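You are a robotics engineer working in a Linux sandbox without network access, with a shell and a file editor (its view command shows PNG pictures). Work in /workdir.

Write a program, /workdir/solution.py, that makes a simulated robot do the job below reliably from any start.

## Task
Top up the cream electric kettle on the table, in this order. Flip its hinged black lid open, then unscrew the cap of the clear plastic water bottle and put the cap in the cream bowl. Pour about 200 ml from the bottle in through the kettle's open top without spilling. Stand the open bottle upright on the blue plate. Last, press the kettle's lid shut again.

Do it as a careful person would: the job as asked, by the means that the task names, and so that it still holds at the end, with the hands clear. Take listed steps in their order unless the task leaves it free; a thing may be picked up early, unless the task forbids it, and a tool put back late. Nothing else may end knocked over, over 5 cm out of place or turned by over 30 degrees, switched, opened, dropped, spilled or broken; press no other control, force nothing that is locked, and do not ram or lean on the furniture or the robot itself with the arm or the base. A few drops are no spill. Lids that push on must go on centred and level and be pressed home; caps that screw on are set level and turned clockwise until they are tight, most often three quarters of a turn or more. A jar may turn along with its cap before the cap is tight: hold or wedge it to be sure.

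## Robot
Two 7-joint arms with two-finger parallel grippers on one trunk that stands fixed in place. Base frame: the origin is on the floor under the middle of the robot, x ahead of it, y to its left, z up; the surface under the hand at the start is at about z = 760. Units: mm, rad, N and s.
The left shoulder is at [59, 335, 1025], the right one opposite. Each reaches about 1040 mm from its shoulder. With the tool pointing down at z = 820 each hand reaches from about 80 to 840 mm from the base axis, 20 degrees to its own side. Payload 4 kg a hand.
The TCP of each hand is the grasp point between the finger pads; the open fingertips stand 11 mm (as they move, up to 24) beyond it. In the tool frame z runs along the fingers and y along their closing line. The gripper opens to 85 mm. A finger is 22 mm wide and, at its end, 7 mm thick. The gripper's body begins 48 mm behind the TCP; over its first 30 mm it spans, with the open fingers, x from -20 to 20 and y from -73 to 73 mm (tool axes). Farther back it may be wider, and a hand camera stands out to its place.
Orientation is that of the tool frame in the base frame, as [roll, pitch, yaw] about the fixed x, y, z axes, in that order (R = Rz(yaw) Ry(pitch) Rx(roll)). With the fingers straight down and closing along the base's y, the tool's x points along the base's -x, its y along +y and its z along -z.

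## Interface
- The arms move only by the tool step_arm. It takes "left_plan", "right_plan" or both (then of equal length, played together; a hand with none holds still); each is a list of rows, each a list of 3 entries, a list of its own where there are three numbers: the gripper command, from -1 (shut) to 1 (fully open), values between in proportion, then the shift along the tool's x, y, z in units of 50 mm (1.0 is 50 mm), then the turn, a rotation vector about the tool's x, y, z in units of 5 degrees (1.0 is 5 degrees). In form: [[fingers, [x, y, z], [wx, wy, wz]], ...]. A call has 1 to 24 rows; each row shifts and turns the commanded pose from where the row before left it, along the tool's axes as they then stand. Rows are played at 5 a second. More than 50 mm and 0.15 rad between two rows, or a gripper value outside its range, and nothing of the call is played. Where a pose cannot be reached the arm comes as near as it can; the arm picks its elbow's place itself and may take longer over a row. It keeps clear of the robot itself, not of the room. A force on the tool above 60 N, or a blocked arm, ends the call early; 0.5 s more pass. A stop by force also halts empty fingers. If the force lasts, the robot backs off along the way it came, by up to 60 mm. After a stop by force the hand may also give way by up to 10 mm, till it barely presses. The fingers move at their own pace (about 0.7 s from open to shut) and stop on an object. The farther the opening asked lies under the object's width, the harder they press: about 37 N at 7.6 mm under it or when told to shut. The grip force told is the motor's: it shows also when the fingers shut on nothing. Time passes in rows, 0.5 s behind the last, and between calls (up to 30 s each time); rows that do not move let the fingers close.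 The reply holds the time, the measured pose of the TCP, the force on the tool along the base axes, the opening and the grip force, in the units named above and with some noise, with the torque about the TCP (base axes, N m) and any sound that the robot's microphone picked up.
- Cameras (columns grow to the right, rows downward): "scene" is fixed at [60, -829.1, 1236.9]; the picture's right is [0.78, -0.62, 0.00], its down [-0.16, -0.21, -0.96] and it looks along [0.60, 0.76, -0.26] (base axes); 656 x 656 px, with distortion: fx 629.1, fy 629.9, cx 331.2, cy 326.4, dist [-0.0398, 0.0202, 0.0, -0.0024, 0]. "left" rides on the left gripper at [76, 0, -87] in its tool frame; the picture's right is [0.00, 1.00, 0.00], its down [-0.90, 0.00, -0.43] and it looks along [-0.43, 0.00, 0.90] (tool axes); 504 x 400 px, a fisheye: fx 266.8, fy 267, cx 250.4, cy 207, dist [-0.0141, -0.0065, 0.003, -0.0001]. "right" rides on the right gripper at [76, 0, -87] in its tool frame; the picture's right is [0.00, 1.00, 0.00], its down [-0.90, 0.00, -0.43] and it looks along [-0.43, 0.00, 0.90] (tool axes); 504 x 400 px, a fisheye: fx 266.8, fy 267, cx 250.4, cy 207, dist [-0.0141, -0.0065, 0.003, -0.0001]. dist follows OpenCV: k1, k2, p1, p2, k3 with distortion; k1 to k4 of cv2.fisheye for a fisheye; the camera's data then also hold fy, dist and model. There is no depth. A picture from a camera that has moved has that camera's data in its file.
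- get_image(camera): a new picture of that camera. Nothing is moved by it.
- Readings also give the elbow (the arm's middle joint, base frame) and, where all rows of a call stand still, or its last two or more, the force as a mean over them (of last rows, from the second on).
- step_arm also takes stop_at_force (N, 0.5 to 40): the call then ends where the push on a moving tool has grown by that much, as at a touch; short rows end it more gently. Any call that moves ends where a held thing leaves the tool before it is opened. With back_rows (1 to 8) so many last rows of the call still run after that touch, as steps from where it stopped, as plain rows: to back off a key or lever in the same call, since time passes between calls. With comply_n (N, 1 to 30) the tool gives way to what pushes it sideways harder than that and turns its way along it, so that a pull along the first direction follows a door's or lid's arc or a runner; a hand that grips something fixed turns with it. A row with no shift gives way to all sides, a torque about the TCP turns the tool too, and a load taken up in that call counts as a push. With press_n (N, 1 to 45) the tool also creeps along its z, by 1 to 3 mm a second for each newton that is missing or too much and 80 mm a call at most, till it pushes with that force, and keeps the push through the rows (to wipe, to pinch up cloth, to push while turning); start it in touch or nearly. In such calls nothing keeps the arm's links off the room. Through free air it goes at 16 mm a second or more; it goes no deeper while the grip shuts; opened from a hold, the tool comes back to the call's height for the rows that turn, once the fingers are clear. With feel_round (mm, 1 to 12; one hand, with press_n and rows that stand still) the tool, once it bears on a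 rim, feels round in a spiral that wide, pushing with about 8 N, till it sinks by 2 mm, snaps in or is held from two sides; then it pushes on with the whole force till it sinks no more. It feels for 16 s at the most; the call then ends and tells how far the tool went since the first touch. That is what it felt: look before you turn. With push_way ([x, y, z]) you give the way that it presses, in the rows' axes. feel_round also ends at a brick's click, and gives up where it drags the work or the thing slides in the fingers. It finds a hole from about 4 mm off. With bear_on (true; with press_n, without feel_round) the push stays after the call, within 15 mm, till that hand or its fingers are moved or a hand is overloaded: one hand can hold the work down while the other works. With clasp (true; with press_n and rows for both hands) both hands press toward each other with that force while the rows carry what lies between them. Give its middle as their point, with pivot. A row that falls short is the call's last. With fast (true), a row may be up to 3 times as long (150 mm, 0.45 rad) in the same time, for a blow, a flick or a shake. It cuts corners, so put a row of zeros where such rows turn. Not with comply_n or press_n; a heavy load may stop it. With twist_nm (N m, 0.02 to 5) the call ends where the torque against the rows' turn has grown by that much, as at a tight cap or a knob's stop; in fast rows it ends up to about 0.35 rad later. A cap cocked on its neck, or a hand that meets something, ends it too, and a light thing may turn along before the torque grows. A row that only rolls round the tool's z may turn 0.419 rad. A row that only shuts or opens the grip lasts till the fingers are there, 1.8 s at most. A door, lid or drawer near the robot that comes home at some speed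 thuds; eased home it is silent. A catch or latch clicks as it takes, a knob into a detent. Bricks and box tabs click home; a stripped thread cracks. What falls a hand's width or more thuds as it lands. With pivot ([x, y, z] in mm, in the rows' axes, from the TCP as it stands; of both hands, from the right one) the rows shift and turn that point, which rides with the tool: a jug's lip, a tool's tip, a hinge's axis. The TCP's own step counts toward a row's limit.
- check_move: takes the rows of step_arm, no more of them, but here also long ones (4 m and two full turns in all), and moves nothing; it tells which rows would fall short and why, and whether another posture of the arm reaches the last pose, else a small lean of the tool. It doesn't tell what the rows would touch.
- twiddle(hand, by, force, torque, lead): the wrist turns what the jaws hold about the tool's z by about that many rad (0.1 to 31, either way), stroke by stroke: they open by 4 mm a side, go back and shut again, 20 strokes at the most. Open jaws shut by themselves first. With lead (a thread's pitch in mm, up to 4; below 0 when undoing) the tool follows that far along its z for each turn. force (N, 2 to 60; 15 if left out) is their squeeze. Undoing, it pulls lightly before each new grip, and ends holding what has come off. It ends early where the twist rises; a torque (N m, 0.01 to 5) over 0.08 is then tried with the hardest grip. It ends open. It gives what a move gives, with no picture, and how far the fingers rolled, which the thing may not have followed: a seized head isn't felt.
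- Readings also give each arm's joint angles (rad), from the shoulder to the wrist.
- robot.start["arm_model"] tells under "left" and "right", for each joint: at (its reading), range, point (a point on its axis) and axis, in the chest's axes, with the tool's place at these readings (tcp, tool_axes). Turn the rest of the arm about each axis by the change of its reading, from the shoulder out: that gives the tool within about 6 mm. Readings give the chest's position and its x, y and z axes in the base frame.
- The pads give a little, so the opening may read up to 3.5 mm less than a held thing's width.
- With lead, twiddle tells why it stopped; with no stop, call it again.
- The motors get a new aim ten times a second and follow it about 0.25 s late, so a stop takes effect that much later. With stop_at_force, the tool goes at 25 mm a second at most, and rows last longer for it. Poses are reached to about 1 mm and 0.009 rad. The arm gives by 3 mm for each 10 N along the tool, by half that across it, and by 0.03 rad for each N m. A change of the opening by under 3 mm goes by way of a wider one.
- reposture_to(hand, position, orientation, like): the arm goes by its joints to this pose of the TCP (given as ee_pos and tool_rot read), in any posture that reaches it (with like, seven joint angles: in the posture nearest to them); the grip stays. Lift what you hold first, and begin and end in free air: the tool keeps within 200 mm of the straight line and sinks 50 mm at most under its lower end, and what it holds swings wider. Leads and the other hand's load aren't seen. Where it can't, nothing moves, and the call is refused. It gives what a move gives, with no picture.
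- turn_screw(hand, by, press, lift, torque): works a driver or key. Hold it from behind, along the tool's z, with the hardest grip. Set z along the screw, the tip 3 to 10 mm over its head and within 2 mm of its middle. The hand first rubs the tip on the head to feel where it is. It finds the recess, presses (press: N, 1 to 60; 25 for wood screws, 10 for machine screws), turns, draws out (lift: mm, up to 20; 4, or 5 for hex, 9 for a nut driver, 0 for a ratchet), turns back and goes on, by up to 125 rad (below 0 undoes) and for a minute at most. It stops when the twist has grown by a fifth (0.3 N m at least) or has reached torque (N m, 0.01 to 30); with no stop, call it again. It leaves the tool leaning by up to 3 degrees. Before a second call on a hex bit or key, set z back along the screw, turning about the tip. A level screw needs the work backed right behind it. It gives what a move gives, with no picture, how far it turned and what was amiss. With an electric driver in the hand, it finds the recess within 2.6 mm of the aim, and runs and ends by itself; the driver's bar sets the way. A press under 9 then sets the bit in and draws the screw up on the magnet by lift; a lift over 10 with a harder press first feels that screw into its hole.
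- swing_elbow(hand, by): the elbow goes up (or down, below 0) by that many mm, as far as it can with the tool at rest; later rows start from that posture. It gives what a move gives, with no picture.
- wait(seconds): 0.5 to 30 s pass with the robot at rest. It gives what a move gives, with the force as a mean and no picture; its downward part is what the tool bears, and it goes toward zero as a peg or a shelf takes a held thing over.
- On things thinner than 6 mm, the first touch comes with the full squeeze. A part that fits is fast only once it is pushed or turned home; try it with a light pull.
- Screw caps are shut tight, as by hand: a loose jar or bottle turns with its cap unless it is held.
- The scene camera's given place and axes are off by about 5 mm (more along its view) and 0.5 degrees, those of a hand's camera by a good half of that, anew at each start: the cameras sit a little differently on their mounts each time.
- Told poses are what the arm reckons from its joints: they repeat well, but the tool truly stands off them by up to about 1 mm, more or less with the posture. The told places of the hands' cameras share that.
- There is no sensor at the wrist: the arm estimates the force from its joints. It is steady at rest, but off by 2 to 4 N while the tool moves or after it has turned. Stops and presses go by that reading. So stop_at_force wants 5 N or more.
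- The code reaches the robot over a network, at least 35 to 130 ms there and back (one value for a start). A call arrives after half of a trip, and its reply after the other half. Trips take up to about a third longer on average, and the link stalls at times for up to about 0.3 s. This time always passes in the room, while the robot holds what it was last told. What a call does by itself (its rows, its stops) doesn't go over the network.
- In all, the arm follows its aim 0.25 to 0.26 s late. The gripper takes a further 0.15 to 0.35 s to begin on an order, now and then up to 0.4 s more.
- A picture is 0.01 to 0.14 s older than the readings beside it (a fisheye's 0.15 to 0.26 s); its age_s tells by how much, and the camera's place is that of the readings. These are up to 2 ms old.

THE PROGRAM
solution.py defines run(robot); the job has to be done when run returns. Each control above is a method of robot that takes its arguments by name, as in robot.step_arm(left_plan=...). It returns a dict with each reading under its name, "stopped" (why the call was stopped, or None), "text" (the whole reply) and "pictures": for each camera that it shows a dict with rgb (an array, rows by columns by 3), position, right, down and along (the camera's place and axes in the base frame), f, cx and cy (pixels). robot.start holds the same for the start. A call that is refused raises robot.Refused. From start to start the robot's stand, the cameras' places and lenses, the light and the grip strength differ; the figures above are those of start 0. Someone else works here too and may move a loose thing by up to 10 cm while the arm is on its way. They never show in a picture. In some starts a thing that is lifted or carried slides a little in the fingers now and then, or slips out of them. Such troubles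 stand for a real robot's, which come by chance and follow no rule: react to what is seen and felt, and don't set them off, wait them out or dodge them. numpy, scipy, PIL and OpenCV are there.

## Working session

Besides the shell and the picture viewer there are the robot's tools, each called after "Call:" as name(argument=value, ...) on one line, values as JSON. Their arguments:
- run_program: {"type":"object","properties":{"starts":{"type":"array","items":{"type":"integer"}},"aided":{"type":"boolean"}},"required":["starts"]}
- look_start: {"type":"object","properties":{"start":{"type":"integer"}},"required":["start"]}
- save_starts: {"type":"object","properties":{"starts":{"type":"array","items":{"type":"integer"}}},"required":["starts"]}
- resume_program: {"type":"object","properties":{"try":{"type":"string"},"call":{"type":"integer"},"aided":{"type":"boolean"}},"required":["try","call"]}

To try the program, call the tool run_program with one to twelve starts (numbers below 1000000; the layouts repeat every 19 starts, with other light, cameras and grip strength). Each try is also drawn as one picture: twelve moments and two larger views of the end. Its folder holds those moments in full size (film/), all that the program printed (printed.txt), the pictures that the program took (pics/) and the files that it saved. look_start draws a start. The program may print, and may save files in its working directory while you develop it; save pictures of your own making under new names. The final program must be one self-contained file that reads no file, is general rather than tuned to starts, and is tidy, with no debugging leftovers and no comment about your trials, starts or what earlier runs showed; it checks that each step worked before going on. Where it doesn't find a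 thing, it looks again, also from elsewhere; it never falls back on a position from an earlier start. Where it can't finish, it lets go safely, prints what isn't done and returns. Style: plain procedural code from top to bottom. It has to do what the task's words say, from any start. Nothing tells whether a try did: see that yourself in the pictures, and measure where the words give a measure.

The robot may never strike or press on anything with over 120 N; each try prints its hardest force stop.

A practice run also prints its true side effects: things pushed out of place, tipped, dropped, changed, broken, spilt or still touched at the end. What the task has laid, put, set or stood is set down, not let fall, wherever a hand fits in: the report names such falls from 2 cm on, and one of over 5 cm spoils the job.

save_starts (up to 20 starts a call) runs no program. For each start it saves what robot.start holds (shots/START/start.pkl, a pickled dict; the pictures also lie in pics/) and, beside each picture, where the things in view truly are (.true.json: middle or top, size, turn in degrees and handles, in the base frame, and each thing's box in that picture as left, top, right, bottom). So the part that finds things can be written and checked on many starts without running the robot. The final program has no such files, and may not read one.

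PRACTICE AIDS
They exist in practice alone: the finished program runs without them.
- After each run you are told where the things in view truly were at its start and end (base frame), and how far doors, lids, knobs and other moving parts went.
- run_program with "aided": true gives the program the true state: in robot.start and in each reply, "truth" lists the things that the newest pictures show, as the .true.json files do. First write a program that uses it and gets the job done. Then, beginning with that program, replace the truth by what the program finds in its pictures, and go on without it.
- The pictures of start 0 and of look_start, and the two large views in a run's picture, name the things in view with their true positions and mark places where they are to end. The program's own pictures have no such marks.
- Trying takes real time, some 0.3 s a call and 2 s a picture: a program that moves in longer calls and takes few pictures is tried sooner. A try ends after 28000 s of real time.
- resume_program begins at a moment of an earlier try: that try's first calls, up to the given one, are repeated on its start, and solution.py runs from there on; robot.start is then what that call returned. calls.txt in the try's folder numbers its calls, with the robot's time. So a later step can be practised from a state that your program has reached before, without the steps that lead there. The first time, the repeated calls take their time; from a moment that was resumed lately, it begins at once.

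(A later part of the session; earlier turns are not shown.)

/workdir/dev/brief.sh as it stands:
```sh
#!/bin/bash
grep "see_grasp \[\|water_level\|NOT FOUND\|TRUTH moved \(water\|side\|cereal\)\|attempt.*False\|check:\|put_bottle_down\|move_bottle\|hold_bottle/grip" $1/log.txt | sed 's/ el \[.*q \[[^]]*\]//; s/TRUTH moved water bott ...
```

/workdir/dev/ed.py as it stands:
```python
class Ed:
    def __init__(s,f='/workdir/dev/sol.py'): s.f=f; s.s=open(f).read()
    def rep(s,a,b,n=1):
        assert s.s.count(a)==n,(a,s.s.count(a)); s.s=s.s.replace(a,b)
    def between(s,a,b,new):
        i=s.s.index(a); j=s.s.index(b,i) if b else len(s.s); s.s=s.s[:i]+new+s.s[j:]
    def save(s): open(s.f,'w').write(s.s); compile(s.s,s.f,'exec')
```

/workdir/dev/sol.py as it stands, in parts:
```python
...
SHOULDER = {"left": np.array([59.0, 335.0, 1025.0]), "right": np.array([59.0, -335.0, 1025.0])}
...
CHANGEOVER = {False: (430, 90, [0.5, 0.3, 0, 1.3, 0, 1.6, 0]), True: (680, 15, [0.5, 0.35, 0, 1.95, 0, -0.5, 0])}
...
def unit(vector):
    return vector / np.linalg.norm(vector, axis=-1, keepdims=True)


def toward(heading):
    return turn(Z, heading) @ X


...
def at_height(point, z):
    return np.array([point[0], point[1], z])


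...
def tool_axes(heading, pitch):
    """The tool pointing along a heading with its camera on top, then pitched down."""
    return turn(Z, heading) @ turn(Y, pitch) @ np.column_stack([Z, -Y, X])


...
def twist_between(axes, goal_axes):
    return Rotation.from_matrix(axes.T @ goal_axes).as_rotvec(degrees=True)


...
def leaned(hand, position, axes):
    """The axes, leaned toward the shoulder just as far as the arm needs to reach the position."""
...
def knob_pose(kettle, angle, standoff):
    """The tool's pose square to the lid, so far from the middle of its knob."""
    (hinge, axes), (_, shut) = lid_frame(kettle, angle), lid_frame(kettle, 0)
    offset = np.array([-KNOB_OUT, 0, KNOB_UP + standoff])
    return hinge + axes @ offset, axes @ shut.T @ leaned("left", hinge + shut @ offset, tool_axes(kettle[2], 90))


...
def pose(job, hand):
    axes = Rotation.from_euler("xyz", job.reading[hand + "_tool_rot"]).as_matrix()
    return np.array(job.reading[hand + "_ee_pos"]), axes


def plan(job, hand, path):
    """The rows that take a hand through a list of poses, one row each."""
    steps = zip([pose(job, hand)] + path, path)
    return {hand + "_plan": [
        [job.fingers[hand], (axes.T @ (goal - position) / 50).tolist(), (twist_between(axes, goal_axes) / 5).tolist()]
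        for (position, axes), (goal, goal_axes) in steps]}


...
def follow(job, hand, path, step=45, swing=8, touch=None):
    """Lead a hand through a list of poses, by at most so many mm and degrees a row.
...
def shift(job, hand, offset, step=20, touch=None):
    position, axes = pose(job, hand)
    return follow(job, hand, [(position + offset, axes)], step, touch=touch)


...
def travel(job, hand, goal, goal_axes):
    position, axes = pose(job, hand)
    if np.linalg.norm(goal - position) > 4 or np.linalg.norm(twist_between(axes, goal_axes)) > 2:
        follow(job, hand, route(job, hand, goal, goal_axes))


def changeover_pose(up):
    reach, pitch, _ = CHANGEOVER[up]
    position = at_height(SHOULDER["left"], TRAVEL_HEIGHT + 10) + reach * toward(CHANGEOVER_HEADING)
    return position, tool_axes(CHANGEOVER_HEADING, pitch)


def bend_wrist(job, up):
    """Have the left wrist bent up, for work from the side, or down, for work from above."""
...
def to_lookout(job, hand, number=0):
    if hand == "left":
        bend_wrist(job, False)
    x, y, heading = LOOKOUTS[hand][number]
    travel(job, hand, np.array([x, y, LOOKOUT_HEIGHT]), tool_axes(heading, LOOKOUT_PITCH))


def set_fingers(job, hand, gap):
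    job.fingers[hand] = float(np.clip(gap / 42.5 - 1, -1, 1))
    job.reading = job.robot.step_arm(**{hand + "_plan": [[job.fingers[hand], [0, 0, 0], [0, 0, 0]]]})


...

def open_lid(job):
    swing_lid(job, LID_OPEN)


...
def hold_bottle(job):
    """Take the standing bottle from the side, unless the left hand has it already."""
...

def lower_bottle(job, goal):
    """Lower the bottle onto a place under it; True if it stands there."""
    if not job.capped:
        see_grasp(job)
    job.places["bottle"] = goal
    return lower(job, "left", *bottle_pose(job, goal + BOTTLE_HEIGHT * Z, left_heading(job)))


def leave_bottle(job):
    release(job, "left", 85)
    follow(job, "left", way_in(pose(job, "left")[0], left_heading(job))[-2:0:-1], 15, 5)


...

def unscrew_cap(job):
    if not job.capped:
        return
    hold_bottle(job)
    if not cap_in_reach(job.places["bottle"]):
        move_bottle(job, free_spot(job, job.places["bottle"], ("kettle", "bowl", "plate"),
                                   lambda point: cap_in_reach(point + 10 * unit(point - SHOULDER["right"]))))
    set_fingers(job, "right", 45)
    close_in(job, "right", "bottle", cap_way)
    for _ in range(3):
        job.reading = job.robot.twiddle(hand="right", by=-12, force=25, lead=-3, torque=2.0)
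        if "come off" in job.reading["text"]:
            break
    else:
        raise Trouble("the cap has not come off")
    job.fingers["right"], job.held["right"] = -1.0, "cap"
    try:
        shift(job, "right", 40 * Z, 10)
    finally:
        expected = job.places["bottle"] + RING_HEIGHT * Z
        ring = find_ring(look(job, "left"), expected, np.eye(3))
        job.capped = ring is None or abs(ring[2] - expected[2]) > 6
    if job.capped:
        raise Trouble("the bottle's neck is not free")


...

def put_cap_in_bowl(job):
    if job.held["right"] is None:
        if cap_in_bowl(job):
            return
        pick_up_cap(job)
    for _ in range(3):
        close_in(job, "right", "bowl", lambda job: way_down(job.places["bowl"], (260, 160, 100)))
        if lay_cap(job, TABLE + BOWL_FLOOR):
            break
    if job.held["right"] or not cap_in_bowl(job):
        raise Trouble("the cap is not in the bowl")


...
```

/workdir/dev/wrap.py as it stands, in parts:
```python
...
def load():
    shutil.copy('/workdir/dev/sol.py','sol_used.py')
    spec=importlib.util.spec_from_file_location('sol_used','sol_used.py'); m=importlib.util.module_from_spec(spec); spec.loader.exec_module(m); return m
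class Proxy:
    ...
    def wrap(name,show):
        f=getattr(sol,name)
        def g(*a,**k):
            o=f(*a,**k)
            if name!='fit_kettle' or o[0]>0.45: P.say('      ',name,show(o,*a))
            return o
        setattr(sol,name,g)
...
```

Call:
run_program(starts=[5,12,14,6,20,21,22,23,24,25,26,27], aided=true)

```text
start 5: the program ran to its end; ended at 218 s after 125 calls; force stops 0; side effects: none; picture: runs/016_start5/film.png
truly, at the start (base frame, mm): electric kettle lid middle [619.0, 183.0, 959.0], turned to -0.0 degrees (shut 0.0, open 82.0); water bottle middle [590.0, -70.0, 866.0], turned 90.0 degrees; electric kettle middle [620.0, 211.0, 858.0], turned 90.0 degrees; side plate middle [710.0, -280.0, 770.0], turned 90.0 degrees; lid middle [590.0, -70.0, 970.0], turned 90.0 degrees; cereal bowl middle [490.0, -250.0, 794.0], turned 90.0 degrees
truly, at the end (base frame, mm): electric kettle lid middle [620.0, 185.0, 959.0], turned to -0.0 degrees (shut 0.0, open 82.0); water bottle middle [703.0, -280.0, 873.0], turned 85.0 degrees; electric kettle middle [621.0, 213.0, 858.0], turned 89.0 degrees; side plate middle [710.0, -280.0, 770.0], turned 90.0 degrees; cereal bowl middle [490.0, -250.0, 794.0], turned 90.0 degrees; lid middle [488.0, -251.0, 774.0], turned -19.0 degrees
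truly, parts that move: electric kettle lid turns from 0 (shut) to 82 (open) degrees: -0 at the start, -0 to 82 on the way, -0 at the end; electric kettle switch turns from 0 (shut) to 14 (open) degrees: -0 at the start, -0 to -0 on the way, 0 at the end
Poured about 200 ml.
The kettle is topped up.
real 250 s

start 12: the program ran to its end; ended at 213 s after 124 calls; force stops 0; side effects: none; picture: runs/016_start12/film.png
truly, at the start (base frame, mm): electric kettle lid middle [569.0, 183.0, 959.0], turned to -0.0 degrees (shut 0.0, open 82.0); water bottle middle [540.0, -70.0, 866.0], turned 90.0 degrees; electric kettle middle [570.0, 211.0, 858.0], turned 90.0 degrees; side plate middle [660.0, -280.0, 770.0], turned 90.0 degrees; lid middle [540.0, -70.0, 970.0], turned 90.0 degrees; cereal bowl middle [440.0, -250.0, 794.0], turned 90.0 degrees
truly, at the end (base frame, mm): electric kettle lid middle [569.0, 184.0, 959.0], turned to -0.0 degrees (shut 0.0, open 82.0); water bottle middle [654.0, -280.0, 873.0], turned 89.0 degrees; electric kettle middle [570.0, 212.0, 858.0], turned 90.0 degrees; side plate middle [660.0, -280.0, 770.0], turned 90.0 degrees; cereal bowl middle [440.0, -250.0, 794.0], turned 90.0 degrees; lid middle [438.0, -251.0, 774.0], turned -17.0 degrees; electric kettle switch middle [666.0, 236.0, 782.0], turned to 0.0 degrees (shut 0.0, open 14.0)
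truly, parts that move: electric kettle lid turns from 0 (shut) to 82 (open) degrees: -0 at the start, -0 to 82 on the way, -0 at the end; electric kettle switch turns from 0 (shut) to 14 (open) degrees: -0 at the start, -0 to -0 on the way, 0 at the end
Poured about 200 ml.
The kettle is topped up.
real 254 s

start 14: the program ran to its end; ended at 228 s after 128 calls; force stops 0; side effects: none; picture: runs/016_start14/film.png
truly, at the start (base frame, mm): electric kettle lid middle [569.0, 184.0, 959.0], turned to -0.0 degrees (shut 0.0, open 82.0); water bottle middle [540.0, -70.0, 866.0], turned 90.0 degrees; electric kettle middle [570.0, 212.0, 858.0], turned 90.0 degrees; side plate middle [660.0, -280.0, 770.0], turned 90.0 degrees; lid middle [540.0, -70.0, 970.0], turned 90.0 degrees; cereal bowl middle [440.0, -250.0, 794.0], turned 90.0 degrees
truly, at the end (base frame, mm): electric kettle lid middle [569.0, 184.0, 959.0], turned to -0.0 degrees (shut 0.0, open 82.0); water bottle middle [655.0, -282.0, 873.0], turned 85.0 degrees; electric kettle middle [570.0, 212.0, 858.0], turned 89.0 degrees; side plate middle [660.0, -280.0, 770.0], turned 90.0 degrees; cereal bowl middle [440.0, -250.0, 794.0], turned 90.0 degrees; lid middle [438.0, -250.0, 774.0], turned -17.0 degrees; electric kettle switch middle [667.0, 235.0, 782.0], turned to 0.0 degrees (shut 0.0, open 14.0)
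truly, parts that move: electric kettle lid turns from 0 (shut) to 82 (open) degrees: -0 at the start, -0 to 82 on the way, -0 at the end; electric kettle switch turns from 0 (shut) to 14 (open) degrees: -0 at the start, -0 to -0 on the way, 0 at the end
Poured about 201 ml.
Trouble: it found no way there; nothing moved
The kettle is topped up.
real 259 s

start 6: the program ran to its end; ended at 221 s after 124 calls; force stops 0; side effects: none; picture: runs/016_start6/film.png
truly, at the start (base frame, mm): electric kettle lid middle [619.0, 133.0, 959.0], turned to -0.0 degrees (shut 0.0, open 82.0); water bottle middle [590.0, -120.0, 866.0], turned 90.0 degrees; electric kettle middle [620.0, 161.0, 858.0], turned 90.0 degrees; side plate middle [710.0, -330.0, 770.0], turned 90.0 degrees; lid middle [590.0, -120.0, 970.0], turned 90.0 degrees
truly, at the end (base frame, mm): electric kettle lid middle [619.0, 133.0, 959.0], turned to -0.0 degrees (shut 0.0, open 82.0); water bottle middle [707.0, -333.0, 873.0], turned 85.0 degrees; electric kettle middle [619.0, 161.0, 858.0], turned 90.0 degrees; side plate middle [710.0, -330.0, 770.0], turned 90.0 degrees; cereal bowl middle [490.0, -300.0, 794.0], turned 90.0 degrees; lid middle [488.0, -301.0, 774.0], turned -26.0 degrees
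truly, parts that move: electric kettle lid turns from 0 (shut) to 82 (open) degrees: -0 at the start, -0 to 82 on the way, -0 at the end; electric kettle switch turns from 0 (shut) to 14 (open) degrees: -0 at the start, -0 to -0 on the way, 0 at the end
Poured about 201 ml.
The kettle is topped up.
real 265 s

start 20: the program ran to its end; ended at 270 s after 166 calls; force stops 0; side effects: none; picture: runs/016_start20/film.png
truly, at the start (base frame, mm): electric kettle lid middle [569.0, 184.0, 959.0], turned to -0.0 degrees (shut 0.0, open 82.0); water bottle middle [540.0, -70.0, 866.0], turned 90.0 degrees; electric kettle middle [570.0, 212.0, 858.0], turned 90.0 degrees; side plate middle [660.0, -280.0, 770.0], turned 90.0 degrees; lid middle [540.0, -70.0, 970.0], turned 90.0 degrees; cereal bowl middle [440.0, -250.0, 794.0], turned 90.0 degrees
truly, at the end (base frame, mm): electric kettle lid middle [569.0, 184.0, 959.0], turned to -0.0 degrees (shut 0.0, open 82.0); water bottle middle [659.0, -280.0, 873.0], turned 85.0 degrees; electric kettle middle [570.0, 212.0, 858.0], turned 89.0 degrees; side plate middle [660.0, -280.0, 770.0], turned 90.0 degrees; cereal bowl middle [440.0, -250.0, 794.0], turned 90.0 degrees; lid middle [437.0, -249.0, 774.0], turned -17.0 degrees; electric kettle switch middle [667.0, 235.0, 782.0], turned to 0.0 degrees (shut 0.0, open 14.0)
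truly, parts that move: electric kettle lid turns from 0 (shut) to 82 (open) degrees: -0 at the start, -0 to 82 on the way, -0 at the end; electric kettle switch turns from 0 (shut) to 14 (open) degrees: -0 at the start, -0 to -0 on the way, 0 at the end
Poured about 200 ml.
The kettle is topped up.
real 289 s

start 21: the program ran to its end; ended at 216 s after 124 calls; force stops 0; side effects: none; picture: runs/016_start21/film.png
truly, at the start (base frame, mm): electric kettle lid middle [619.0, 184.0, 959.0], turned to -0.0 degrees (shut 0.0, open 82.0); water bottle middle [590.0, -70.0, 866.0], turned 90.0 degrees; electric kettle middle [620.0, 212.0, 858.0], turned 90.0 degrees; side plate middle [710.0, -280.0, 770.0], turned 90.0 degrees; lid middle [590.0, -70.0, 970.0], turned 90.0 degrees; cereal bowl middle [490.0, -250.0, 794.0], turned 90.0 degrees
truly, at the end (base frame, mm): electric kettle lid middle [619.0, 184.0, 959.0], turned to -0.0 degrees (shut 0.0, open 82.0); water bottle middle [704.0, -280.0, 873.0], turned 79.0 degrees; electric kettle middle [619.0, 212.0, 858.0], turned 90.0 degrees; side plate middle [710.0, -280.0, 770.0], turned 90.0 degrees; cereal bowl middle [490.0, -250.0, 794.0], turned 90.0 degrees; lid middle [488.0, -249.0, 774.0], turned -19.0 degrees
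truly, parts that move: electric kettle lid turns from 0 (shut) to 82 (open) degrees: -0 at the start, -0 to 82 on the way, -0 at the end; electric kettle switch turns from 0 (shut) to 14 (open) degrees: -0 at the start, -0 to -0 on the way, 0 at the end
Poured about 200 ml.
The kettle is topped up.
real 239 s

start 22: the program ran to its end; ended at 229 s after 124 calls; force stops 0; side effects: none; picture: runs/016_start22/film.png
truly, at the start (base frame, mm): electric kettle lid middle [619.0, 134.0, 959.0], turned to -0.0 degrees (shut 0.0, open 82.0); water bottle middle [590.0, -120.0, 866.0], turned 90.0 degrees; electric kettle middle [620.0, 162.0, 858.0], turned 90.0 degrees; side plate middle [710.0, -330.0, 770.0], turned 90.0 degrees; lid middle [590.0, -120.0, 970.0], turned 90.0 degrees
truly, at the end (base frame, mm): electric kettle lid middle [620.0, 135.0, 959.0], turned to -0.0 degrees (shut 0.0, open 82.0); water bottle middle [705.0, -329.0, 873.0], turned 86.0 degrees; electric kettle middle [621.0, 163.0, 858.0], turned 89.0 degrees; side plate middle [710.0, -330.0, 770.0], turned 90.0 degrees; cereal bowl middle [490.0, -300.0, 794.0], turned 90.0 degrees; lid middle [489.0, -301.0, 774.0], turned 155.0 degrees
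truly, parts that move: electric kettle lid turns from 0 (shut) to 82 (open) degrees: -0 at the start, -0 to 82 on the way, -0 at the end; electric kettle switch turns from 0 (shut) to 14 (open) degrees: -0 at the start, -0 to -0 on the way, 0 at the end
Poured about 200 ml.
The kettle is topped up.
real 246 s

start 23: the program ran to its end; ended at 214 s after 125 calls; force stops 0; side effects: none; picture: runs/016_start23/film.png
truly, at the start (base frame, mm): electric kettle lid middle [569.0, 183.0, 959.0], turned to -0.0 degrees (shut 0.0, open 82.0); water bottle middle [540.0, -70.0, 866.0], turned 90.0 degrees; electric kettle middle [570.0, 211.0, 858.0], turned 90.0 degrees; side plate middle [660.0, -280.0, 770.0], turned 90.0 degrees; lid middle [540.0, -70.0, 970.0], turned 90.0 degrees; cereal bowl middle [440.0, -250.0, 794.0], turned 90.0 degrees
truly, at the end (base frame, mm): electric kettle lid middle [570.0, 184.0, 959.0], turned to -0.0 degrees (shut 0.0, open 82.0); water bottle middle [656.0, -280.0, 873.0], turned 88.0 degrees; electric kettle middle [571.0, 212.0, 858.0], turned 89.0 degrees; side plate middle [660.0, -280.0, 770.0], turned 90.0 degrees; cereal bowl middle [440.0, -250.0, 794.0], turned 90.0 degrees; lid middle [438.0, -252.0, 774.0], turned -19.0 degrees; electric kettle switch middle [668.0, 235.0, 782.0], turned to 0.0 degrees (shut 0.0, open 14.0)
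truly, parts that move: electric kettle lid turns from 0 (shut) to 82 (open) degrees: -0 at the start, -0 to 82 on the way, -0 at the end; electric kettle switch turns from 0 (shut) to 14 (open) degrees: -0 at the start, -0 to -0 on the way, 0 at the end
Poured about 200 ml.
The kettle is topped up.
real 269 s

start 24: the program ran to its end; ended at 220 s after 125 calls; force stops 0; side effects: none; picture: runs/016_start24/film.png
truly, at the start (base frame, mm): electric kettle lid middle [619.0, 184.0, 959.0], turned to -0.0 degrees (shut 0.0, open 82.0); water bottle middle [590.0, -70.0, 866.0], turned 90.0 degrees; electric kettle middle [620.0, 212.0, 858.0], turned 90.0 degrees; side plate middle [710.0, -280.0, 770.0], turned 90.0 degrees; lid middle [590.0, -70.0, 970.0], turned 90.0 degrees; cereal bowl middle [490.0, -250.0, 794.0], turned 90.0 degrees
truly, at the end (base frame, mm): electric kettle lid middle [619.0, 184.0, 959.0], turned to -0.0 degrees (shut 0.0, open 82.0); water bottle middle [706.0, -282.0, 873.0], turned 83.0 degrees; electric kettle middle [620.0, 212.0, 858.0], turned 90.0 degrees; side plate middle [710.0, -280.0, 770.0], turned 90.0 degrees; cereal bowl middle [490.0, -250.0, 794.0], turned 90.0 degrees; lid middle [486.0, -255.0, 774.0], turned -19.0 degrees
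truly, parts that move: electric kettle lid turns from 0 (shut) to 82 (open) degrees: -0 at the start, -0 to 82 on the way, -0 at the end; electric kettle switch turns from 0 (shut) to 14 (open) degrees: -0 at the start, -0 to -0 on the way, 0 at the end
Poured about 199 ml.
The kettle is topped up.
real 251 s

start 25: the program ran to its end; ended at 225 s after 125 calls; force stops 0; side effects: none; picture: runs/016_start25/film.png
truly, at the start (base frame, mm): electric kettle lid middle [619.0, 133.0, 959.0], turned to -0.0 degrees (shut 0.0, open 82.0); water bottle middle [590.0, -120.0, 866.0], turned 90.0 degrees; electric kettle middle [620.0, 161.0, 858.0], turned 90.0 degrees; side plate middle [710.0, -330.0, 770.0], turned 90.0 degrees; lid middle [590.0, -120.0, 970.0], turned 90.0 degrees
truly, at the end (base frame, mm): electric kettle lid middle [618.0, 134.0, 959.0], turned to -0.0 degrees (shut 0.0, open 82.0); water bottle middle [706.0, -331.0, 873.0], turned 88.0 degrees; electric kettle middle [619.0, 162.0, 858.0], turned 90.0 degrees; side plate middle [710.0, -330.0, 770.0], turned 90.0 degrees; cereal bowl middle [490.0, -300.0, 794.0], turned 90.0 degrees; lid middle [486.0, -299.0, 774.0], turned -26.0 degrees
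truly, parts that move: electric kettle lid turns from 0 (shut) to 82 (open) degrees: -0 at the start, -0 to 82 on the way, -0 at the end; electric kettle switch turns from 0 (shut) to 14 (open) degrees: -0 at the start, -0 to -0 on the way, 0 at the end
Poured about 199 ml.
The kettle is topped up.
real 253 s

start 26: the program ran to its end; ended at 233 s after 129 calls; force stops 0; side effects: none; picture: runs/016_start26/film.png
truly, at the start (base frame, mm): electric kettle lid middle [569.0, 183.0, 959.0], turned to -0.0 degrees (shut 0.0, open 82.0); water bottle middle [540.0, -70.0, 866.0], turned 90.0 degrees; electric kettle middle [570.0, 211.0, 858.0], turned 90.0 degrees; side plate middle [660.0, -280.0, 770.0], turned 90.0 degrees; lid middle [540.0, -70.0, 970.0], turned 90.0 degrees; cereal bowl middle [440.0, -250.0, 794.0], turned 90.0 degrees
truly, at the end (base frame, mm): electric kettle lid middle [569.0, 184.0, 959.0], turned to -0.0 degrees (shut 0.0, open 82.0); water bottle middle [655.0, -280.0, 873.0], turned 84.0 degrees; electric kettle middle [569.0, 212.0, 858.0], turned 90.0 degrees; side plate middle [660.0, -280.0, 770.0], turned 90.0 degrees; cereal bowl middle [440.0, -250.0, 794.0], turned 90.0 degrees; lid middle [439.0, -250.0, 774.0], turned -18.0 degrees; electric kettle switch middle [666.0, 236.0, 782.0], turned to 0.0 degrees (shut 0.0, open 14.0)
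truly, parts that move: electric kettle lid turns from 0 (shut) to 82 (open) degrees: -0 at the start, -0 to 82 on the way, -0 at the end; electric kettle switch turns from 0 (shut) to 14 (open) degrees: -0 at the start, -0 to -0 on the way, 0 at the end
Poured about 199 ml.
Trouble: it found no way there; nothing moved
The kettle is topped up.
real 247 s

start 27: the program ran to its end; ended at 218 s after 125 calls; force stops 0; side effects: none; picture: runs/016_start27/film.png
truly, at the start (base frame, mm): electric kettle lid middle [619.0, 184.0, 959.0], turned to -0.0 degrees (shut 0.0, open 82.0); water bottle middle [590.0, -70.0, 866.0], turned 90.0 degrees; electric kettle middle [620.0, 212.0, 858.0], turned 90.0 degrees; side plate middle [710.0, -280.0, 770.0], turned 90.0 degrees; lid middle [590.0, -70.0, 970.0], turned 90.0 degrees; cereal bowl middle [490.0, -250.0, 794.0], turned 90.0 degrees
truly, at the end (base frame, mm): electric kettle lid middle [618.0, 184.0, 959.0], turned to -0.0 degrees (shut 0.0, open 82.0); water bottle middle [707.0, -280.0, 873.0], turned 79.0 degrees; electric kettle middle [619.0, 212.0, 858.0], turned 89.0 degrees; side plate middle [710.0, -280.0, 770.0], turned 90.0 degrees; cereal bowl middle [490.0, -250.0, 794.0], turned 90.0 degrees; lid middle [487.0, -249.0, 774.0], turned -18.0 degrees
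truly, parts that move: electric kettle lid turns from 0 (shut) to 82 (open) degrees: -0 at the start, -0 to 82 on the way, -0 at the end; electric kettle switch turns from 0 (shut) to 14 (open) degrees: -0 at the start, -0 to -0 on the way, 0 at the end
Poured about 201 ml.
The kettle is topped up.
real 253 s
```

```bash
cd /workdir; for s in 5 12 14 20 26; do echo == $s; dev/brief.sh runs/016_start$s; done; grep -B8 -A12 "shut_lid False" runs/016_start14/log.txt | cut -c1-260
```

```text
== 5
B [615.0, 32.0, 875.0] yaw 128.0 tilt 0 
see_grasp [90.2 -0.4  0.3]
water_level 138.5
B [615.0, 45.0, 978.0] yaw 144.0 tilt 52 
see_grasp [90.7  0.2  1.1]
B [615.0, 33.0, 874.0] yaw 130.0 tilt 0 
see_grasp [89.7 -0.2 -0.2]
water_level 138.5
see_grasp [89.8 -0.2 -0.4]
B [703.0, -280.0, 880.0] yaw 85.0 tilt 0 
see_grasp [89.2 -0.7 -1.6]
B [703.0, -280.0, 873.0] yaw 85.0 tilt 0 
== 12
B [563.0, 29.0, 875.0] yaw 130.0 tilt 0 
see_grasp [89.8 -0.2 -1.7]
water_level 138.0
B [563.0, 42.0, 979.0] yaw 143.0 tilt 52 
see_grasp [90.  -0.4 -1.2]
B [563.0, 29.0, 876.0] yaw 130.0 tilt 1 
see_grasp [89.6  0.1 -2.1]
water_level 138.0
see_grasp [89.7  0.2 -2.1]
B [653.0, -279.0, 879.0] yaw 89.0 tilt 1 
see_grasp [86.4  0.4 -5.2]
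B [654.0, -280.0, 873.0] yaw 89.0 tilt 0 
== 14
B [563.0, 31.0, 874.0] yaw 129.0 tilt 0 
see_grasp [88.6  0.5 -1.2]
water_level 139.0
B [564.0, 45.0, 979.0] yaw 143.0 tilt 52 
see_grasp [88.7  0.5  0.9]
B [563.0, 31.0, 876.0] yaw 130.0 tilt 1 
see_grasp [88.4  0.4 -0.8]
water_level 138.5
see_grasp [88.5  0.4 -0.8]
B [655.0, -282.0, 882.0] yaw 85.0 tilt 1 
see_grasp [88.4  0.3 -0.9]
B [655.0, -282.0, 873.0] yaw 85.0 tilt 0 
attempt shut_lid False
== 20
B [566.0, 30.0, 868.0] yaw 127.0 tilt 5 
see_grasp [78.5 -5.7 -2.4]
see_grasp [78.5 -5.8 -2.4]
B [568.0, 22.0, 866.0] yaw 126.0 tilt 0 
see_grasp [91.   0.2 -0.1]
water_level 138.5
B [566.0, 27.0, 961.0] yaw 140.0 tilt 46 
see_grasp [63.3  8.1 -3.5]
B [566.0, 30.0, 877.0] yaw 129.0 tilt 1 
see_grasp [63.4  8.3 -2.6]
see_grasp [63.5  8.3 -2.6]
B [565.0, 29.0, 866.0] yaw 129.0 tilt 0 
see_grasp [90.2  0.8  0.5]
water_level 139.0
B [565.0, 44.0, 978.0] yaw 143.0 tilt 52 
see_grasp [90.2  0.6  2.4]
B [564.0, 33.0, 875.0] yaw 129.0 tilt 0 
see_grasp [90.4  0.6  0.1]
water_level 138.5
see_grasp [90.2  0.5  0.3]
B [658.0, -280.0, 881.0] yaw 85.0 tilt 1 
see_grasp [90.   0.6  0.7]
B [659.0, -280.0, 873.0] yaw 85.0 tilt 0 
== 26
B [565.0, 31.0, 875.0] yaw 130.0 tilt 0 
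see_grasp [89.5 -0.9 -1.1]
water_level 138.5
B [566.0, 44.0, 979.0] yaw 143.0 tilt 52 
see_grasp [90.4 -0.4  0.6]
B [565.0, 31.0, 875.0] yaw 130.0 tilt 0 
see_grasp [89.3 -1.  -0.7]
water_level 139.0
see_grasp [89.4 -0.9 -0.8]
B [654.0, -279.0, 882.0] yaw 85.0 tilt 1 
see_grasp [89.2 -0.7 -2.2]
B [655.0, -280.0, 873.0] yaw 84.0 tilt 0 
attempt shut_lid False
101 t=174.3 leave_bottle/release/set_fingers L 1 p [ 656.9 -283.4  877. ] F [ 1.6  1.2 -0.1] gap 85.1 el [ 343   48 1156] q [ 0.8  1.3  0.   1.4  0.  -1.1 -0. ]  
102 t=177.6 stand_bottle/leave_bottle L 13 p [ 601.4 -224.4  951.5] F [3.2 0.7 0.5] gap 85.1 el [ 270  133 1332] q [ 0.8  0.8 -0.   1.6  0.  -0.3 -0. ]  
104   pic v104_l stand_bottle
      TRUTH moved water bottle [655.0, -282.0, 882.0] -> [655.0, -282.0, 873.0] yaw 85.0 tilt 0 now None
       spot bottle [ 652.9 -279.5  767. ] 
       attempt stand_bottle True
105 t=180.4 shut_lid/swing_lid/set_fingers L 1 p [ 601.3 -224.7  951.6] F [3.1 0.6 0.7] gap 45.1 el [ 270  133 1332] q [ 0.8  0.8 -0.   1.6  0.  -0.3 -0. ]  
106 t=183.2 close_in/knob_way/bend_wrist L 11 p [ 647.8   -5.2 1141.1] F [2. 0. 1.] gap 45.1 el [ 180  264 1423] q [ 0.5  0.3  0.   1.9  0.1 -0.4 -0.1]  
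       attempt shut_lid False
107 t=184.6 draw_back/release/set_fingers L 1 p [ 647.6   -5.6 1140.8] F [1.5 1.3 0.1] gap 85.1 el [ 180  263 1423] q [ 0.5  0.3  0.   1.9  0.1 -0.4 -0.1]  
108 t=191.4 draw_back/to_lookout/bend_wrist L 0 p [ 431.6  119.8 1139.8] F [3.6 0.4 3.7] gap 85.1 el [ 161  278 1430] q [ 0.5  0.3  0.   1.2 -0.   1.6  0. ]  
109 t=196.8 draw_back/to_lookout L 24 p [ 524.3  213.7 1190.1] F [ 1.3  0.3 -1.2] gap 85.1 el [ 227  243 1401] q [ 0.5  0.5  0.6  0.8 -0.2  1.9 -2.4]  
110 t=198.4 draw_back/to_lookout L 4 p [ 539.1  229.8 1200.8] F [ 1.3 -0.8 -0.1] gap 85.1 el [ 174  266 1425] q [ 0.6  0.3  0.7  1.1 -0.3  1.6 -2.6]  
       attempt draw_back True
111 t=199.8 shut_lid/swing_lid/set_fingers L 1 p [ 539.5  230.6 1200.7] F [ 1.6 -0.7  0.5] gap 45.1 el [ 174  266 1425] q [ 0.6  0.3  0.7  1.1 -0.3  1.6 -2.6]  
112 t=205.4 shut_lid/swing_lid/close_in L 24 p [ 573.3  358.9 1050.2] F [ 2.8 -0.4  1.5] gap 45.1 el [ 327  567 1248] q [-0.7  1.  -0.3  1.1 -0.9  1.9 -1. ]  
114   pic v114_l shut_lid/swing_lid/close_in
       fit_kettle [568.6 179.3  88.8] share 0.95
       spot kettle [568.6 179.3  88.8] 82.0
115 t=208.1 shut_lid/swing_lid/close_in L 3 p [ 571.2  301.6 1043.4] F [3.9 0.1 1.5] gap 45.1 el [ 329  544 1267] q [-0.7  1.  -0.3  1.3 -1.   1.7 -0.9]  
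117   pic v117_l shut_lid/swing_lid/close_in
```

```bash
cd /workdir; grep -h "bend_wrist" runs/016_start{14,26,5,12,23}/log.txt | cut -c1-200; cat > dev/t12.py <<'EOF'
import sys; sys.path.insert(0,'/workdir/dev')
from sol import *; import pickle
np.set_printoptions(precision=2,suppress=True,linewidth=200)
s=pickle.load(open('runs/016_start14/start.pkl','rb')); m=s['arm_model']['left']
print(m.keys() if isinstance(m,dict) else m)
print(m)
EOF
python3 dev/t12.py
```

```text
22 t=43.6 close_in/bottle_way/bend_wrist L 24 p [ 456.9  164.6 1138.3] F [ 3.6 -0.6  3.9] gap 85.1 el [ 203  348 1420] q [-0.1  0.4 -0.7  1.2  0.2  1.7 -0.7]  
23 t=45.5 close_in/bottle_way/bend_wrist L 6 p [ 431.8  120.5 1139.9] F [3.9 0.5 3.6] gap 85.1 el [ 212  343 1417] q [-0.   0.4 -0.9  1.2  0.3  1.7 -0.3]  
24 t=52.4 close_in/bottle_way/bend_wrist L 0 p [ 648.    -4.9 1139.5] F [ 0.7 -0.9  0.5] gap 85.1 el [ 182  268 1423] q [ 0.5  0.3  0.   1.9  0.  -0.4 -0. ]  
106 t=183.2 close_in/knob_way/bend_wrist L 11 p [ 647.8   -5.2 1141.1] F [2. 0. 1.] gap 45.1 el [ 180  264 1423] q [ 0.5  0.3  0.   1.9  0.1 -0.4 -0.1]  
108 t=191.4 draw_back/to_lookout/bend_wrist L 0 p [ 431.6  119.8 1139.8] F [3.6 0.4 3.7] gap 85.1 el [ 161  278 1430] q [ 0.5  0.3  0.   1.2 -0.   1.6  0. ]  
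23 t=49.2 close_in/bottle_way/bend_wrist L 24 p [ 456.7  164.5 1138.8] F [ 0.  -3.3  2.8] gap 85.1 el [ 185  322 1427] q [ 0.1  0.3 -0.4  1.2  0.1  1.6 -0.6]  
24 t=51.0 close_in/bottle_way/bend_wrist L 6 p [ 431.7  119.5 1139.5] F [-0.8 -4.1  2.9] gap 85.1 el [ 189  317 1425] q [ 0.2  0.3 -0.5  1.2  0.2  1.6 -0.1]  
25 t=57.8 close_in/bottle_way/bend_wrist L 0 p [ 647.5   -5.1 1139.5] F [-0.9 -2.6  0.7] gap 85.1 el [ 182  267 1423] q [ 0.5  0.3  0.   1.9  0.1 -0.4 -0. ]  
107 t=188.8 close_in/knob_way/bend_wrist L 11 p [ 648.    -4.9 1141. ] F [-2.1 -3.   0.8] gap 45.1 el [ 183  268 1423] q [ 0.5  0.3 -0.   1.9  0.  -0.4 -0. ]  
109 t=197.1 draw_back/to_lookout/bend_wrist L 0 p [ 431.5  119.6 1140.6] F [ 0.3 -4.5  0.3] gap 85.1 el [ 161  280 1430] q [ 0.5  0.3 -0.   1.2  0.   1.6  0. ]  
23 t=49.3 close_in/bottle_way/bend_wrist L 24 p [ 466.3  163.8 1138.7] F [ 0.  -2.8  1.5] gap 85.3 el [ 190  311 1425] q [ 0.2  0.3 -0.3  1.2  0.1  1.6 -0.6]  
24 t=51.1 close_in/bottle_way/bend_wrist L 6 p [ 431.3  120.2 1140.1] F [ 0.  -2.4  2.5] gap 85.3 el [ 182  310 1427] q [ 0.2  0.3 -0.4  1.2  0.1  1.6 -0.1]  
25 t=57.8 close_in/bottle_way/bend_wrist L 0 p [ 647.7   -4.7 1140.3] F [ 1.3 -3.8  0.2] gap 85.3 el [ 181  265 1423] q [ 0.5  0.3  0.   1.9  0.  -0.4 -0. ]  
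107 t=182.1 close_in/knob_way/bend_wrist L 11 p [ 648.7   -5.6 1141. ] F [ 0.8 -2.4  0. ] gap 45.4 el [ 181  265 1423] q [ 0.5  0.3  0.   1.9  0.1 -0.4 -0. ]  
108 t=188.7 close_in/knob_way/bend_wrist L 0 p [ 431.2  119.9 1139.6] F [ 1.4 -2.6  1.5] gap 45.4 el [ 160  278 1430] q [ 0.5  0.3  0.   1.2 -0.   1.6  0. ]  
22 t=39.9 close_in/bottle_way/bend_wrist L 24 p [ 456.7  163.7 1138.5] F [-1.9 -1.6 -1. ] gap 85.3 el [ 204  350 1420] q [-0.1  0.4 -0.8  1.2  0.2  1.7 -0.7]  
23 t=41.7 close_in/bottle_way/bend_wrist L 6 p [ 431.1  120.1 1139.7] F [-2.2 -1.1 -0.3] gap 85.3 el [ 215  345 1416] q [-0.   0.4 -0.9  1.2  0.3  1.7 -0.3]  
24 t=48.6 close_in/bottle_way/bend_wrist L 0 p [ 648.    -4.7 1140.2] F [-0.6  0.6 -0.6] gap 85.3 el [ 183  268 1422] q [ 0.5  0.3  0.   1.9  0.  -0.4 -0. ]  
106 t=176.7 close_in/knob_way/bend_wrist L 11 p [ 648.2   -4.5 1140.1] F [-2.4 -1.1 -0.8] gap 44.7 el [ 185  270 1422] q [ 0.5  0.3 -0.   1.9  0.  -0.4 -0. ]  
107 t=183.4 close_in/knob_way/bend_wrist L 0 p [ 431.2  120.5 1139.7] F [-2.3 -5.1  0.4] gap 44.7 el [ 160  281 1431] q [ 0.5  0.3 -0.   1.2  0.   1.6  0. ]  
23 t=44.5 close_in/bottle_way/bend_wrist L 24 p [ 457.2  163.2 1138.9] F [ 1.5 -1.8  4.5] gap 85.1 el [ 188  323 1426] q [ 0.1  0.3 -0.4  1.2  0.1  1.6 -0.6]  
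24 t=46.2 close_in/bottle_way/bend_wrist L 6 p [ 431.4  119.8 1140. ] F [ 0.4 -2.6  5.1] gap 85.1 el [ 188  320 1426] q [ 0.1  0.3 -0.6  1.2  0.2  1.6 -0.1]  
25 t=52.9 close_in/bottle_way/bend_wrist L 0 p [ 648.    -5.2 1140.3] F [ 4.9 -0.4  1.6] gap 85.1 el [ 180  265 1423] q [ 0.5  0.3  0.   1.9  0.1 -0.4 -0.1]  
107 t=178.8 close_in/knob_way/bend_wrist L 11 p [ 647.6   -5.6 1140.4] F [-1.4  0.3 -1.1] gap 44.8 el [ 182  269 1423] q [ 0.5  0.3 -0.   1.9  0.  -0.4 -0. ]  
108 t=185.5 close_in/knob_way/bend_wrist L 0 p [ 431.6  119.7 1139.7] F [-4.7 -3.5  2.5] gap 44.8 el [ 161  281 1430] q [ 0.5  0.3 -0.   1.2  0.   1.6  0. ]  
dict_keys(['at', 'range', 'point', 'axis', 'slides', 'tcp', 'tool_axes'])
{'at': [-0.42953, 0.08273, 0.44803, 1.39504, -0.03526, 1.67237, -2.26945], 'range': [[-3.05433, 3.05433], [-2.19911, 2.19911], [-3.05433, 3.05433], [0.03491, 2.53073], [-3.05433, 3.05433], [-2.04204, 2.04204], [-3.05433, 3.05433]], 'point': [[60.0, 330.0, -128.4], [57.8, 334.9, 0.0], [70.9, 347.9, 209.7], [91.6, 351.1, 419.1], [229.8, 505.9, 439.9], [297.7, 586.5, 450.6], [297.7, 586.4, 283.1]], 'axis': [[0.0, 0.0, -1.0], [-0.4164, 0.9092, 0.0], [0.0752, 0.0344, 0.9966], [-0.7678, 0.6397, 0.0358], [0.6396, 0.7621, 0.1009], [-0.766, 0.6428, 0.0008], [-0.0009, 0.0002, -1.0]], 'slides': [False, False, False, False, False, False, False], 'tcp': [297.6, 586.4, 141.1], 'tool_axes': [[-1.0, -0.0006, 0.0009], [-0.0006, 1.0, 0.0002], [-0.0009, 0.0002, -1.0]]}
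```

```bash
cd /workdir; cat > dev/t12.py <<'EOF'
import sys; sys.path.insert(0,'/workdir/dev')
from sol import *; import pickle
np.set_printoptions(precision=2,suppress=True,linewidth=200)
s=pickle.load(open('runs/016_start14/start.pkl','rb')); m=s['arm_model']['left']
def fk(q):
    p=np.array(m['tcp']); A=np.array(m['tool_axes']).T
    for i in range(6,-1,-1):
        R=Rotation.from_rotvec(np.array(m['axis'][i])*(q[i]-m['at'][i])).as_matrix(); c=np.array(m['point'][i])
        p=c+R@(p-c); A=R@A
    return p+[0,0,1024.7],A
def ik(p,A,q0):
    return least_squares(lambda q:np.r_[fk(q)[0]-p,twist_between(fk(q)[1],A)*5,(q-q0)*0.5],q0).x
def test(a,b):
    qs=[]
    for (reach,z,pitch),q0 in ((a,CHANGEOVER[False][2]),(b,CHANGEOVER[True][2])):
        p=at_height(SHOULDER['left'],z)+reach*toward(-30); qs.append(ik(p,tool_axes(-30,pitch),np.array(q0,float)))
    zs=np.array([fk(qs[0]+(qs[1]-qs[0])*t)[0][2] for t in np.linspace(0,1,21)])
    print(a,b,qs[0],qs[1],'min z %.0f sink %.0f'%(zs.min(),min(zs[0],zs[-1])-zs.min()))
test((430,1140,90),(680,1140,15))
test((430,1140,90),(680,1180,15))
test((430,1170,90),(680,1140,15))
test((450,1140,80),(680,1140,15))
test((470,1140,75),(680,1140,15))
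test((480,1140,70),(680,1140,15))
test((430,1140,90),(680,1140,20))
EOF
python3 dev/t12.py
```

```text
(430, 1140, 90) (680, 1140, 15) [ 0.51  0.27 -0.01  1.24  0.    1.63  0.01] [ 0.5   0.33 -0.02  1.94  0.02 -0.44 -0.01] min z 1082 sink 58
(430, 1140, 90) (680, 1180, 15) [ 0.51  0.27 -0.01  1.24  0.    1.63  0.01] [ 0.49  0.27 -0.02  1.87  0.02 -0.31 -0.01] min z 1102 sink 38
(430, 1170, 90) (680, 1140, 15) [ 0.51  0.28 -0.    1.13  0.    1.73  0.01] [ 0.5   0.33 -0.02  1.94  0.02 -0.44 -0.01] min z 1096 sink 44
(450, 1140, 80) (680, 1140, 15) [ 0.5   0.19 -0.01  1.36 -0.    1.42  0.01] [ 0.5   0.33 -0.02  1.94  0.02 -0.44 -0.01] min z 1099 sink 41
(470, 1140, 75) (680, 1140, 15) [ 0.5   0.17 -0.01  1.4  -0.    1.31  0.01] [ 0.5   0.33 -0.02  1.94  0.02 -0.44 -0.01] min z 1105 sink 35
(480, 1140, 70) (680, 1140, 15) [ 0.5   0.14 -0.01  1.47 -0.    1.19  0.01] [ 0.5   0.33 -0.02  1.94  0.02 -0.44 -0.01] min z 1112 sink 28
(430, 1140, 90) (680, 1140, 20) [ 0.51  0.27 -0.01  1.24  0.    1.63  0.01] [ 0.49  0.31 -0.03  1.87  0.02 -0.26 -0.01] min z 1089 sink 51
```

```bash
cd /workdir/dev; cat > /tmp/e.py <<'EOF'
import sys; sys.path.insert(0,'/workdir/dev')
from ed import Ed
e=Ed()
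e.rep("CHANGEOVER = {False: (430, 90, [0.5, 0.3, 0, 1.3, 0, 1.6, 0]),","CHANGEOVER = {False: (480, 70, [0.5, 0.15, 0, 1.5, 0, 1.2, 0]),")
e.save()
EOF
python3 /tmp/e.py; cd ..; python3 -c "
import pickle; s=pickle.load(open('runs/016_start20/start.pkl','rb')); print(s.keys()); 
for t in s['truth']: print(t)"
```

```text
dict_keys(['stopped', 'text', 't', 'left_ee_pos', 'left_tool_rot', 'left_wrist_force', 'left_wrist_torque', 'left_finger_gap', 'left_grip_force', 'left_joint angles', 'left_elbow', 'right_ee_pos', 'right_tool_rot', 'right_wrist_force', 'right_wrist_torque', 'right_finger_gap', 'right_grip_force', 'right_joint angles', 'right_elbow', 'chest position', 'chest axes', 'truth', 'pictures', 'arm_model'])
{'name': 'electric kettle lid', 'centre': [569.0, 184.0, 959.0], 'handles': [[570.0, 167.0, 982.0]], 'moves': 'turns', 'axis': [-1.0, 0.0, 0.0], 'pivot': [570.0, 242.0, 959.0], 'now': -0.0, 'shut_open': [0.0, 82.0]}
{'name': 'water bottle', 'centre': [540.0, -70.0, 866.0], 'size': [64.0, 64.0, 213.0], 'yaw': 90.0, 'tilt': 0, 'foot_top_z': [760.0, 973.0]}
{'name': 'electric kettle', 'centre': [570.0, 212.0, 858.0], 'size': [219.0, 156.0, 196.0], 'yaw': 90.0, 'tilt': 0, 'foot_top_z': [760.0, 956.0], 'handles': [[570.0, 305.0, 873.0]]}
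{'name': 'side plate', 'centre': [660.0, -280.0, 770.0], 'size': [200.0, 197.0, 20.0], 'yaw': 90.0, 'tilt': 0, 'foot_top_z': [760.0, 780.0]}
{'name': 'lid', 'centre': [540.0, -70.0, 970.0], 'size': [32.0, 32.0, 13.0], 'yaw': 90.0, 'tilt': 0, 'foot_top_z': [963.0, 976.0]}
{'name': 'cereal bowl', 'centre': [440.0, -250.0, 794.0], 'size': [150.0, 148.0, 68.0], 'yaw': 90.0, 'tilt': 0, 'foot_top_z': [760.0, 828.0]}
```

View /workdir/runs/016_start20/film.png

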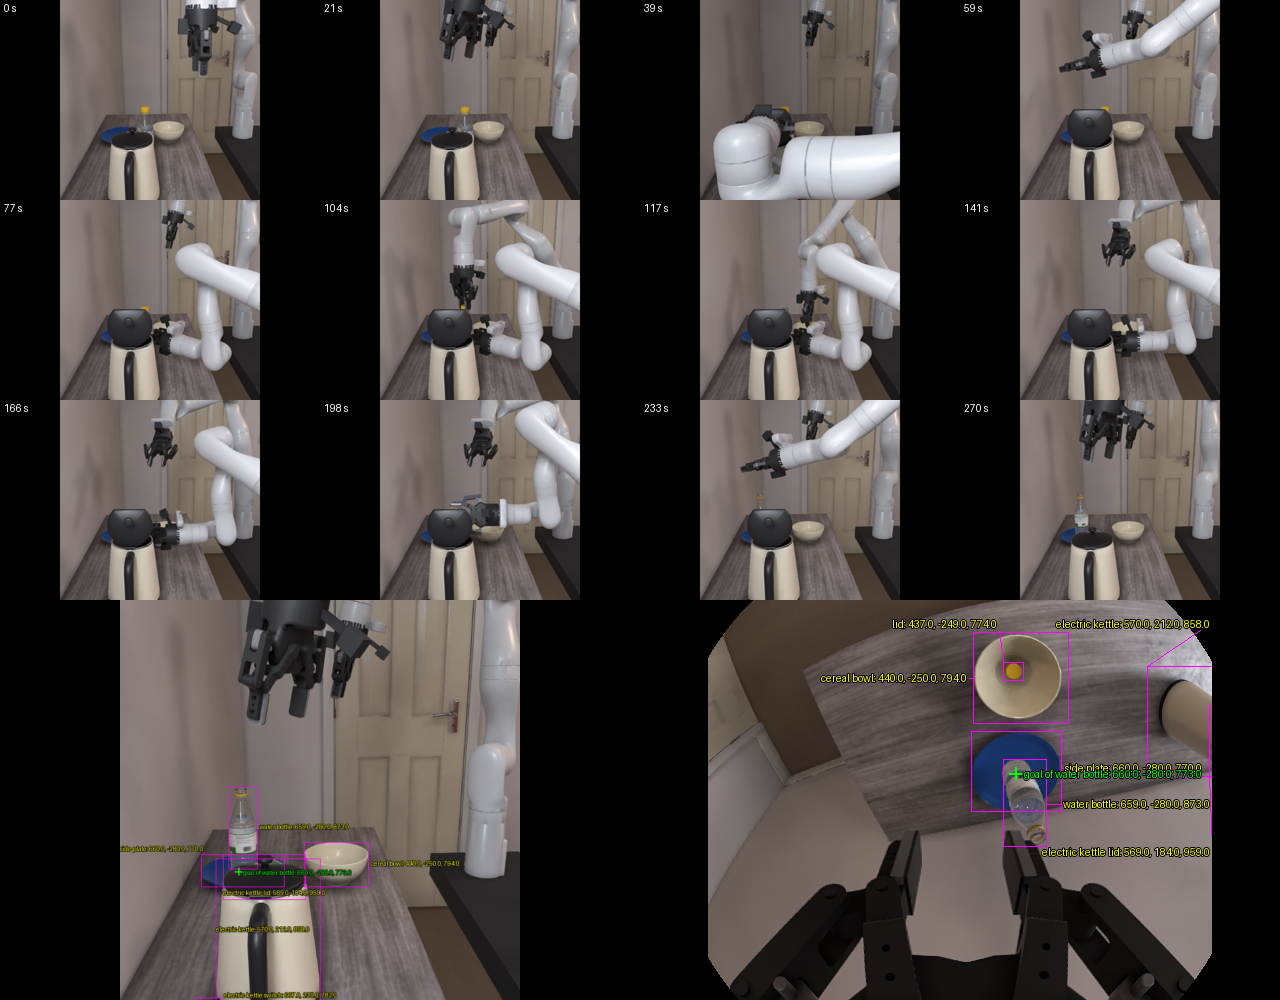

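```bash
cd /workdir; cat > dev/scen.py <<'EOF'
"""dev: staged troubles"""
import os,numpy as np
def pick(n,tag):
    for i in range(n):
        try: os.mkdir('/tmp/scen_%s_%d'%(tag,i)); return i
        except FileExistsError: pass
def before(sol,name,f,nth=1):
    g=getattr(sol,name); c=[0]
    def h(job,*a,**k):
        c[0]+=1
        if c[0]==nth: f(job)
        return g(job,*a,**k)
    h.__name__=name; setattr(sol,name,h)
def move_bottle(sol,P,d):
    def f(job):
        old=job.places['bottle'].copy()
        sol.hold_bottle(job); sol.move_bottle(job,old+[*d,0]); sol.leave_bottle(job)
        sol.travel(job,'left',*sol.changeover_pose(True))
        job.places['bottle']=old; P.say('STAGED')
    before(sol,'unscrew_cap',f)
def move_bowl(sol,P,d):
    def f(job):
        b=job.places['bowl']; ax=sol.tool_axes(180,90); p=sol.at_height(b+[0,-70,0],760+52)
        sol.set_fingers(job,'right',40); sol.travel(job,'right',p+[0,0,150],ax); sol.follow(job,'right',[(p,ax)],20)
        sol.set_fingers(job,'right',0); sol.follow(job,'right',[(p+[0,0,2],ax),(p+[*d,2],ax),(p+[*d,0],ax)],8)
        sol.set_fingers(job,'right',40); sol.follow(job,'right',[(p+[*d,200],ax)],20); sol.to_lookout(job,'right'); P.say('STAGED')
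    before(sol,'open_lid',f)
def move_plate(sol,P,d):
    def f(job):
        b=job.places['plate']; u=sol.unit(np.array([*d,0.])); p=sol.at_height(b+20*u,760+40); ax=sol.leaned('right',p+[0,0,200],sol.tool_axes(150,90))
        sol.set_fingers(job,'right',0); sol.travel(job,'right',p+[0,0,200],ax); sol.follow(job,'right',[(p,ax)],20)
        sol.shift(job,'right',-25*sol.Z,3,touch=6)
        k=sol.plan(job,'right',[(sol.pose(job,'right')[0]+np.array([*d,0])*s*1.25,ax) for s in np.linspace(0,1,20)])
        job.reading=job.robot.step_arm(**k)
        sol.shift(job,'right',200*sol.Z); sol.set_fingers(job,'right',85); sol.to_lookout(job,'right'); P.say('STAGED')
    before(sol,'open_lid',f)
def move_kettle(sol,P,d,when='open_lid'):
    def f(job):
        k=job.places['kettle']; p=sol.at_height(k,760+176)+98*sol.toward(k[2]); ax=sol.tool_axes(k[2]-180,40 if job.lid else 70)
        ax=sol.knob_pose(k,40,0)[1]
        sol.bend_wrist(job,False); sol.set_fingers(job,'left',60); sol.travel(job,'left',p-120*ax[:,2],ax); sol.follow(job,'left',[(p,ax)],20)
        sol.set_fingers(job,'left',0); sol.follow(job,'left',[(p+[0,0,2],ax),(p+[*d,2],ax),(p+[*d,0],ax)],6)
        sol.set_fingers(job,'left',60); sol.follow(job,'left',[(p+[*d,0]-120*ax[:,2],ax)],20); sol.set_fingers(job,'left',85); sol.to_lookout(job,'left'); P.say('STAGED')
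    before(sol,when,f)
def drop_cap(sol,P,d):
    def f(job):
        p,ax=sol.pose(job,'right'); sol.follow(job,'right',[(p+[*d,0],ax)],20)
        job.reading=job.robot.step_arm(right_plan=[[0.2,[0,0,0],[0,0,0]]]); job.reading=job.robot.step_arm(right_plan=[[-1,[0,0,0],[0,0,0]]]); P.say('STAGED')
    before(sol,'put_cap_in_bowl',f)
def drop_bottle(sol,P,when,nth=1):
    def f(job):
        if when=='lower_bottle' or True:
            job.reading=job.robot.step_arm(left_plan=[[1,[0,0,0],[0,0,0]]]); sol.shift(job,'left',-60*sol.pose(job,'left')[1][:,2]); job.reading=job.robot.step_arm(left_plan=[[-1,[0,0,0],[0,0,0]]]); P.say('STAGED')
    before(sol,when,f,nth)
def run(robot,tag,S,flow=False):
    import wrap
    i=pick(len(S),tag); print('SCENARIO',i,S[i],os.getcwd())
    wrap.run(robot,flow=flow,patch=lambda sol,P:[globals()[s[0]](sol,P,*s[1:]) for s in (S[i] if isinstance(S[i],list) else [S[i]])])
EOF
cat > solution.py <<'EOF'
import sys; sys.path.insert(0,'/workdir/dev')
import scen
def run(robot): scen.run(robot,'a',[('move_bottle',(100,0)),('move_bottle',(-100,0)),('move_bottle',(0,95)),('move_bottle',(30,-85)),
 ('move_bowl',(-70,70)),('move_bowl',(0,-100)),('move_plate',(0,-100)),('move_plate',(0,80)),('move_kettle',(95,0)),('move_kettle',(-100,0)),('drop_cap',(-60,-30)),('drop_bottle','water_left')])
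EOF
```

```text
(no output)
```

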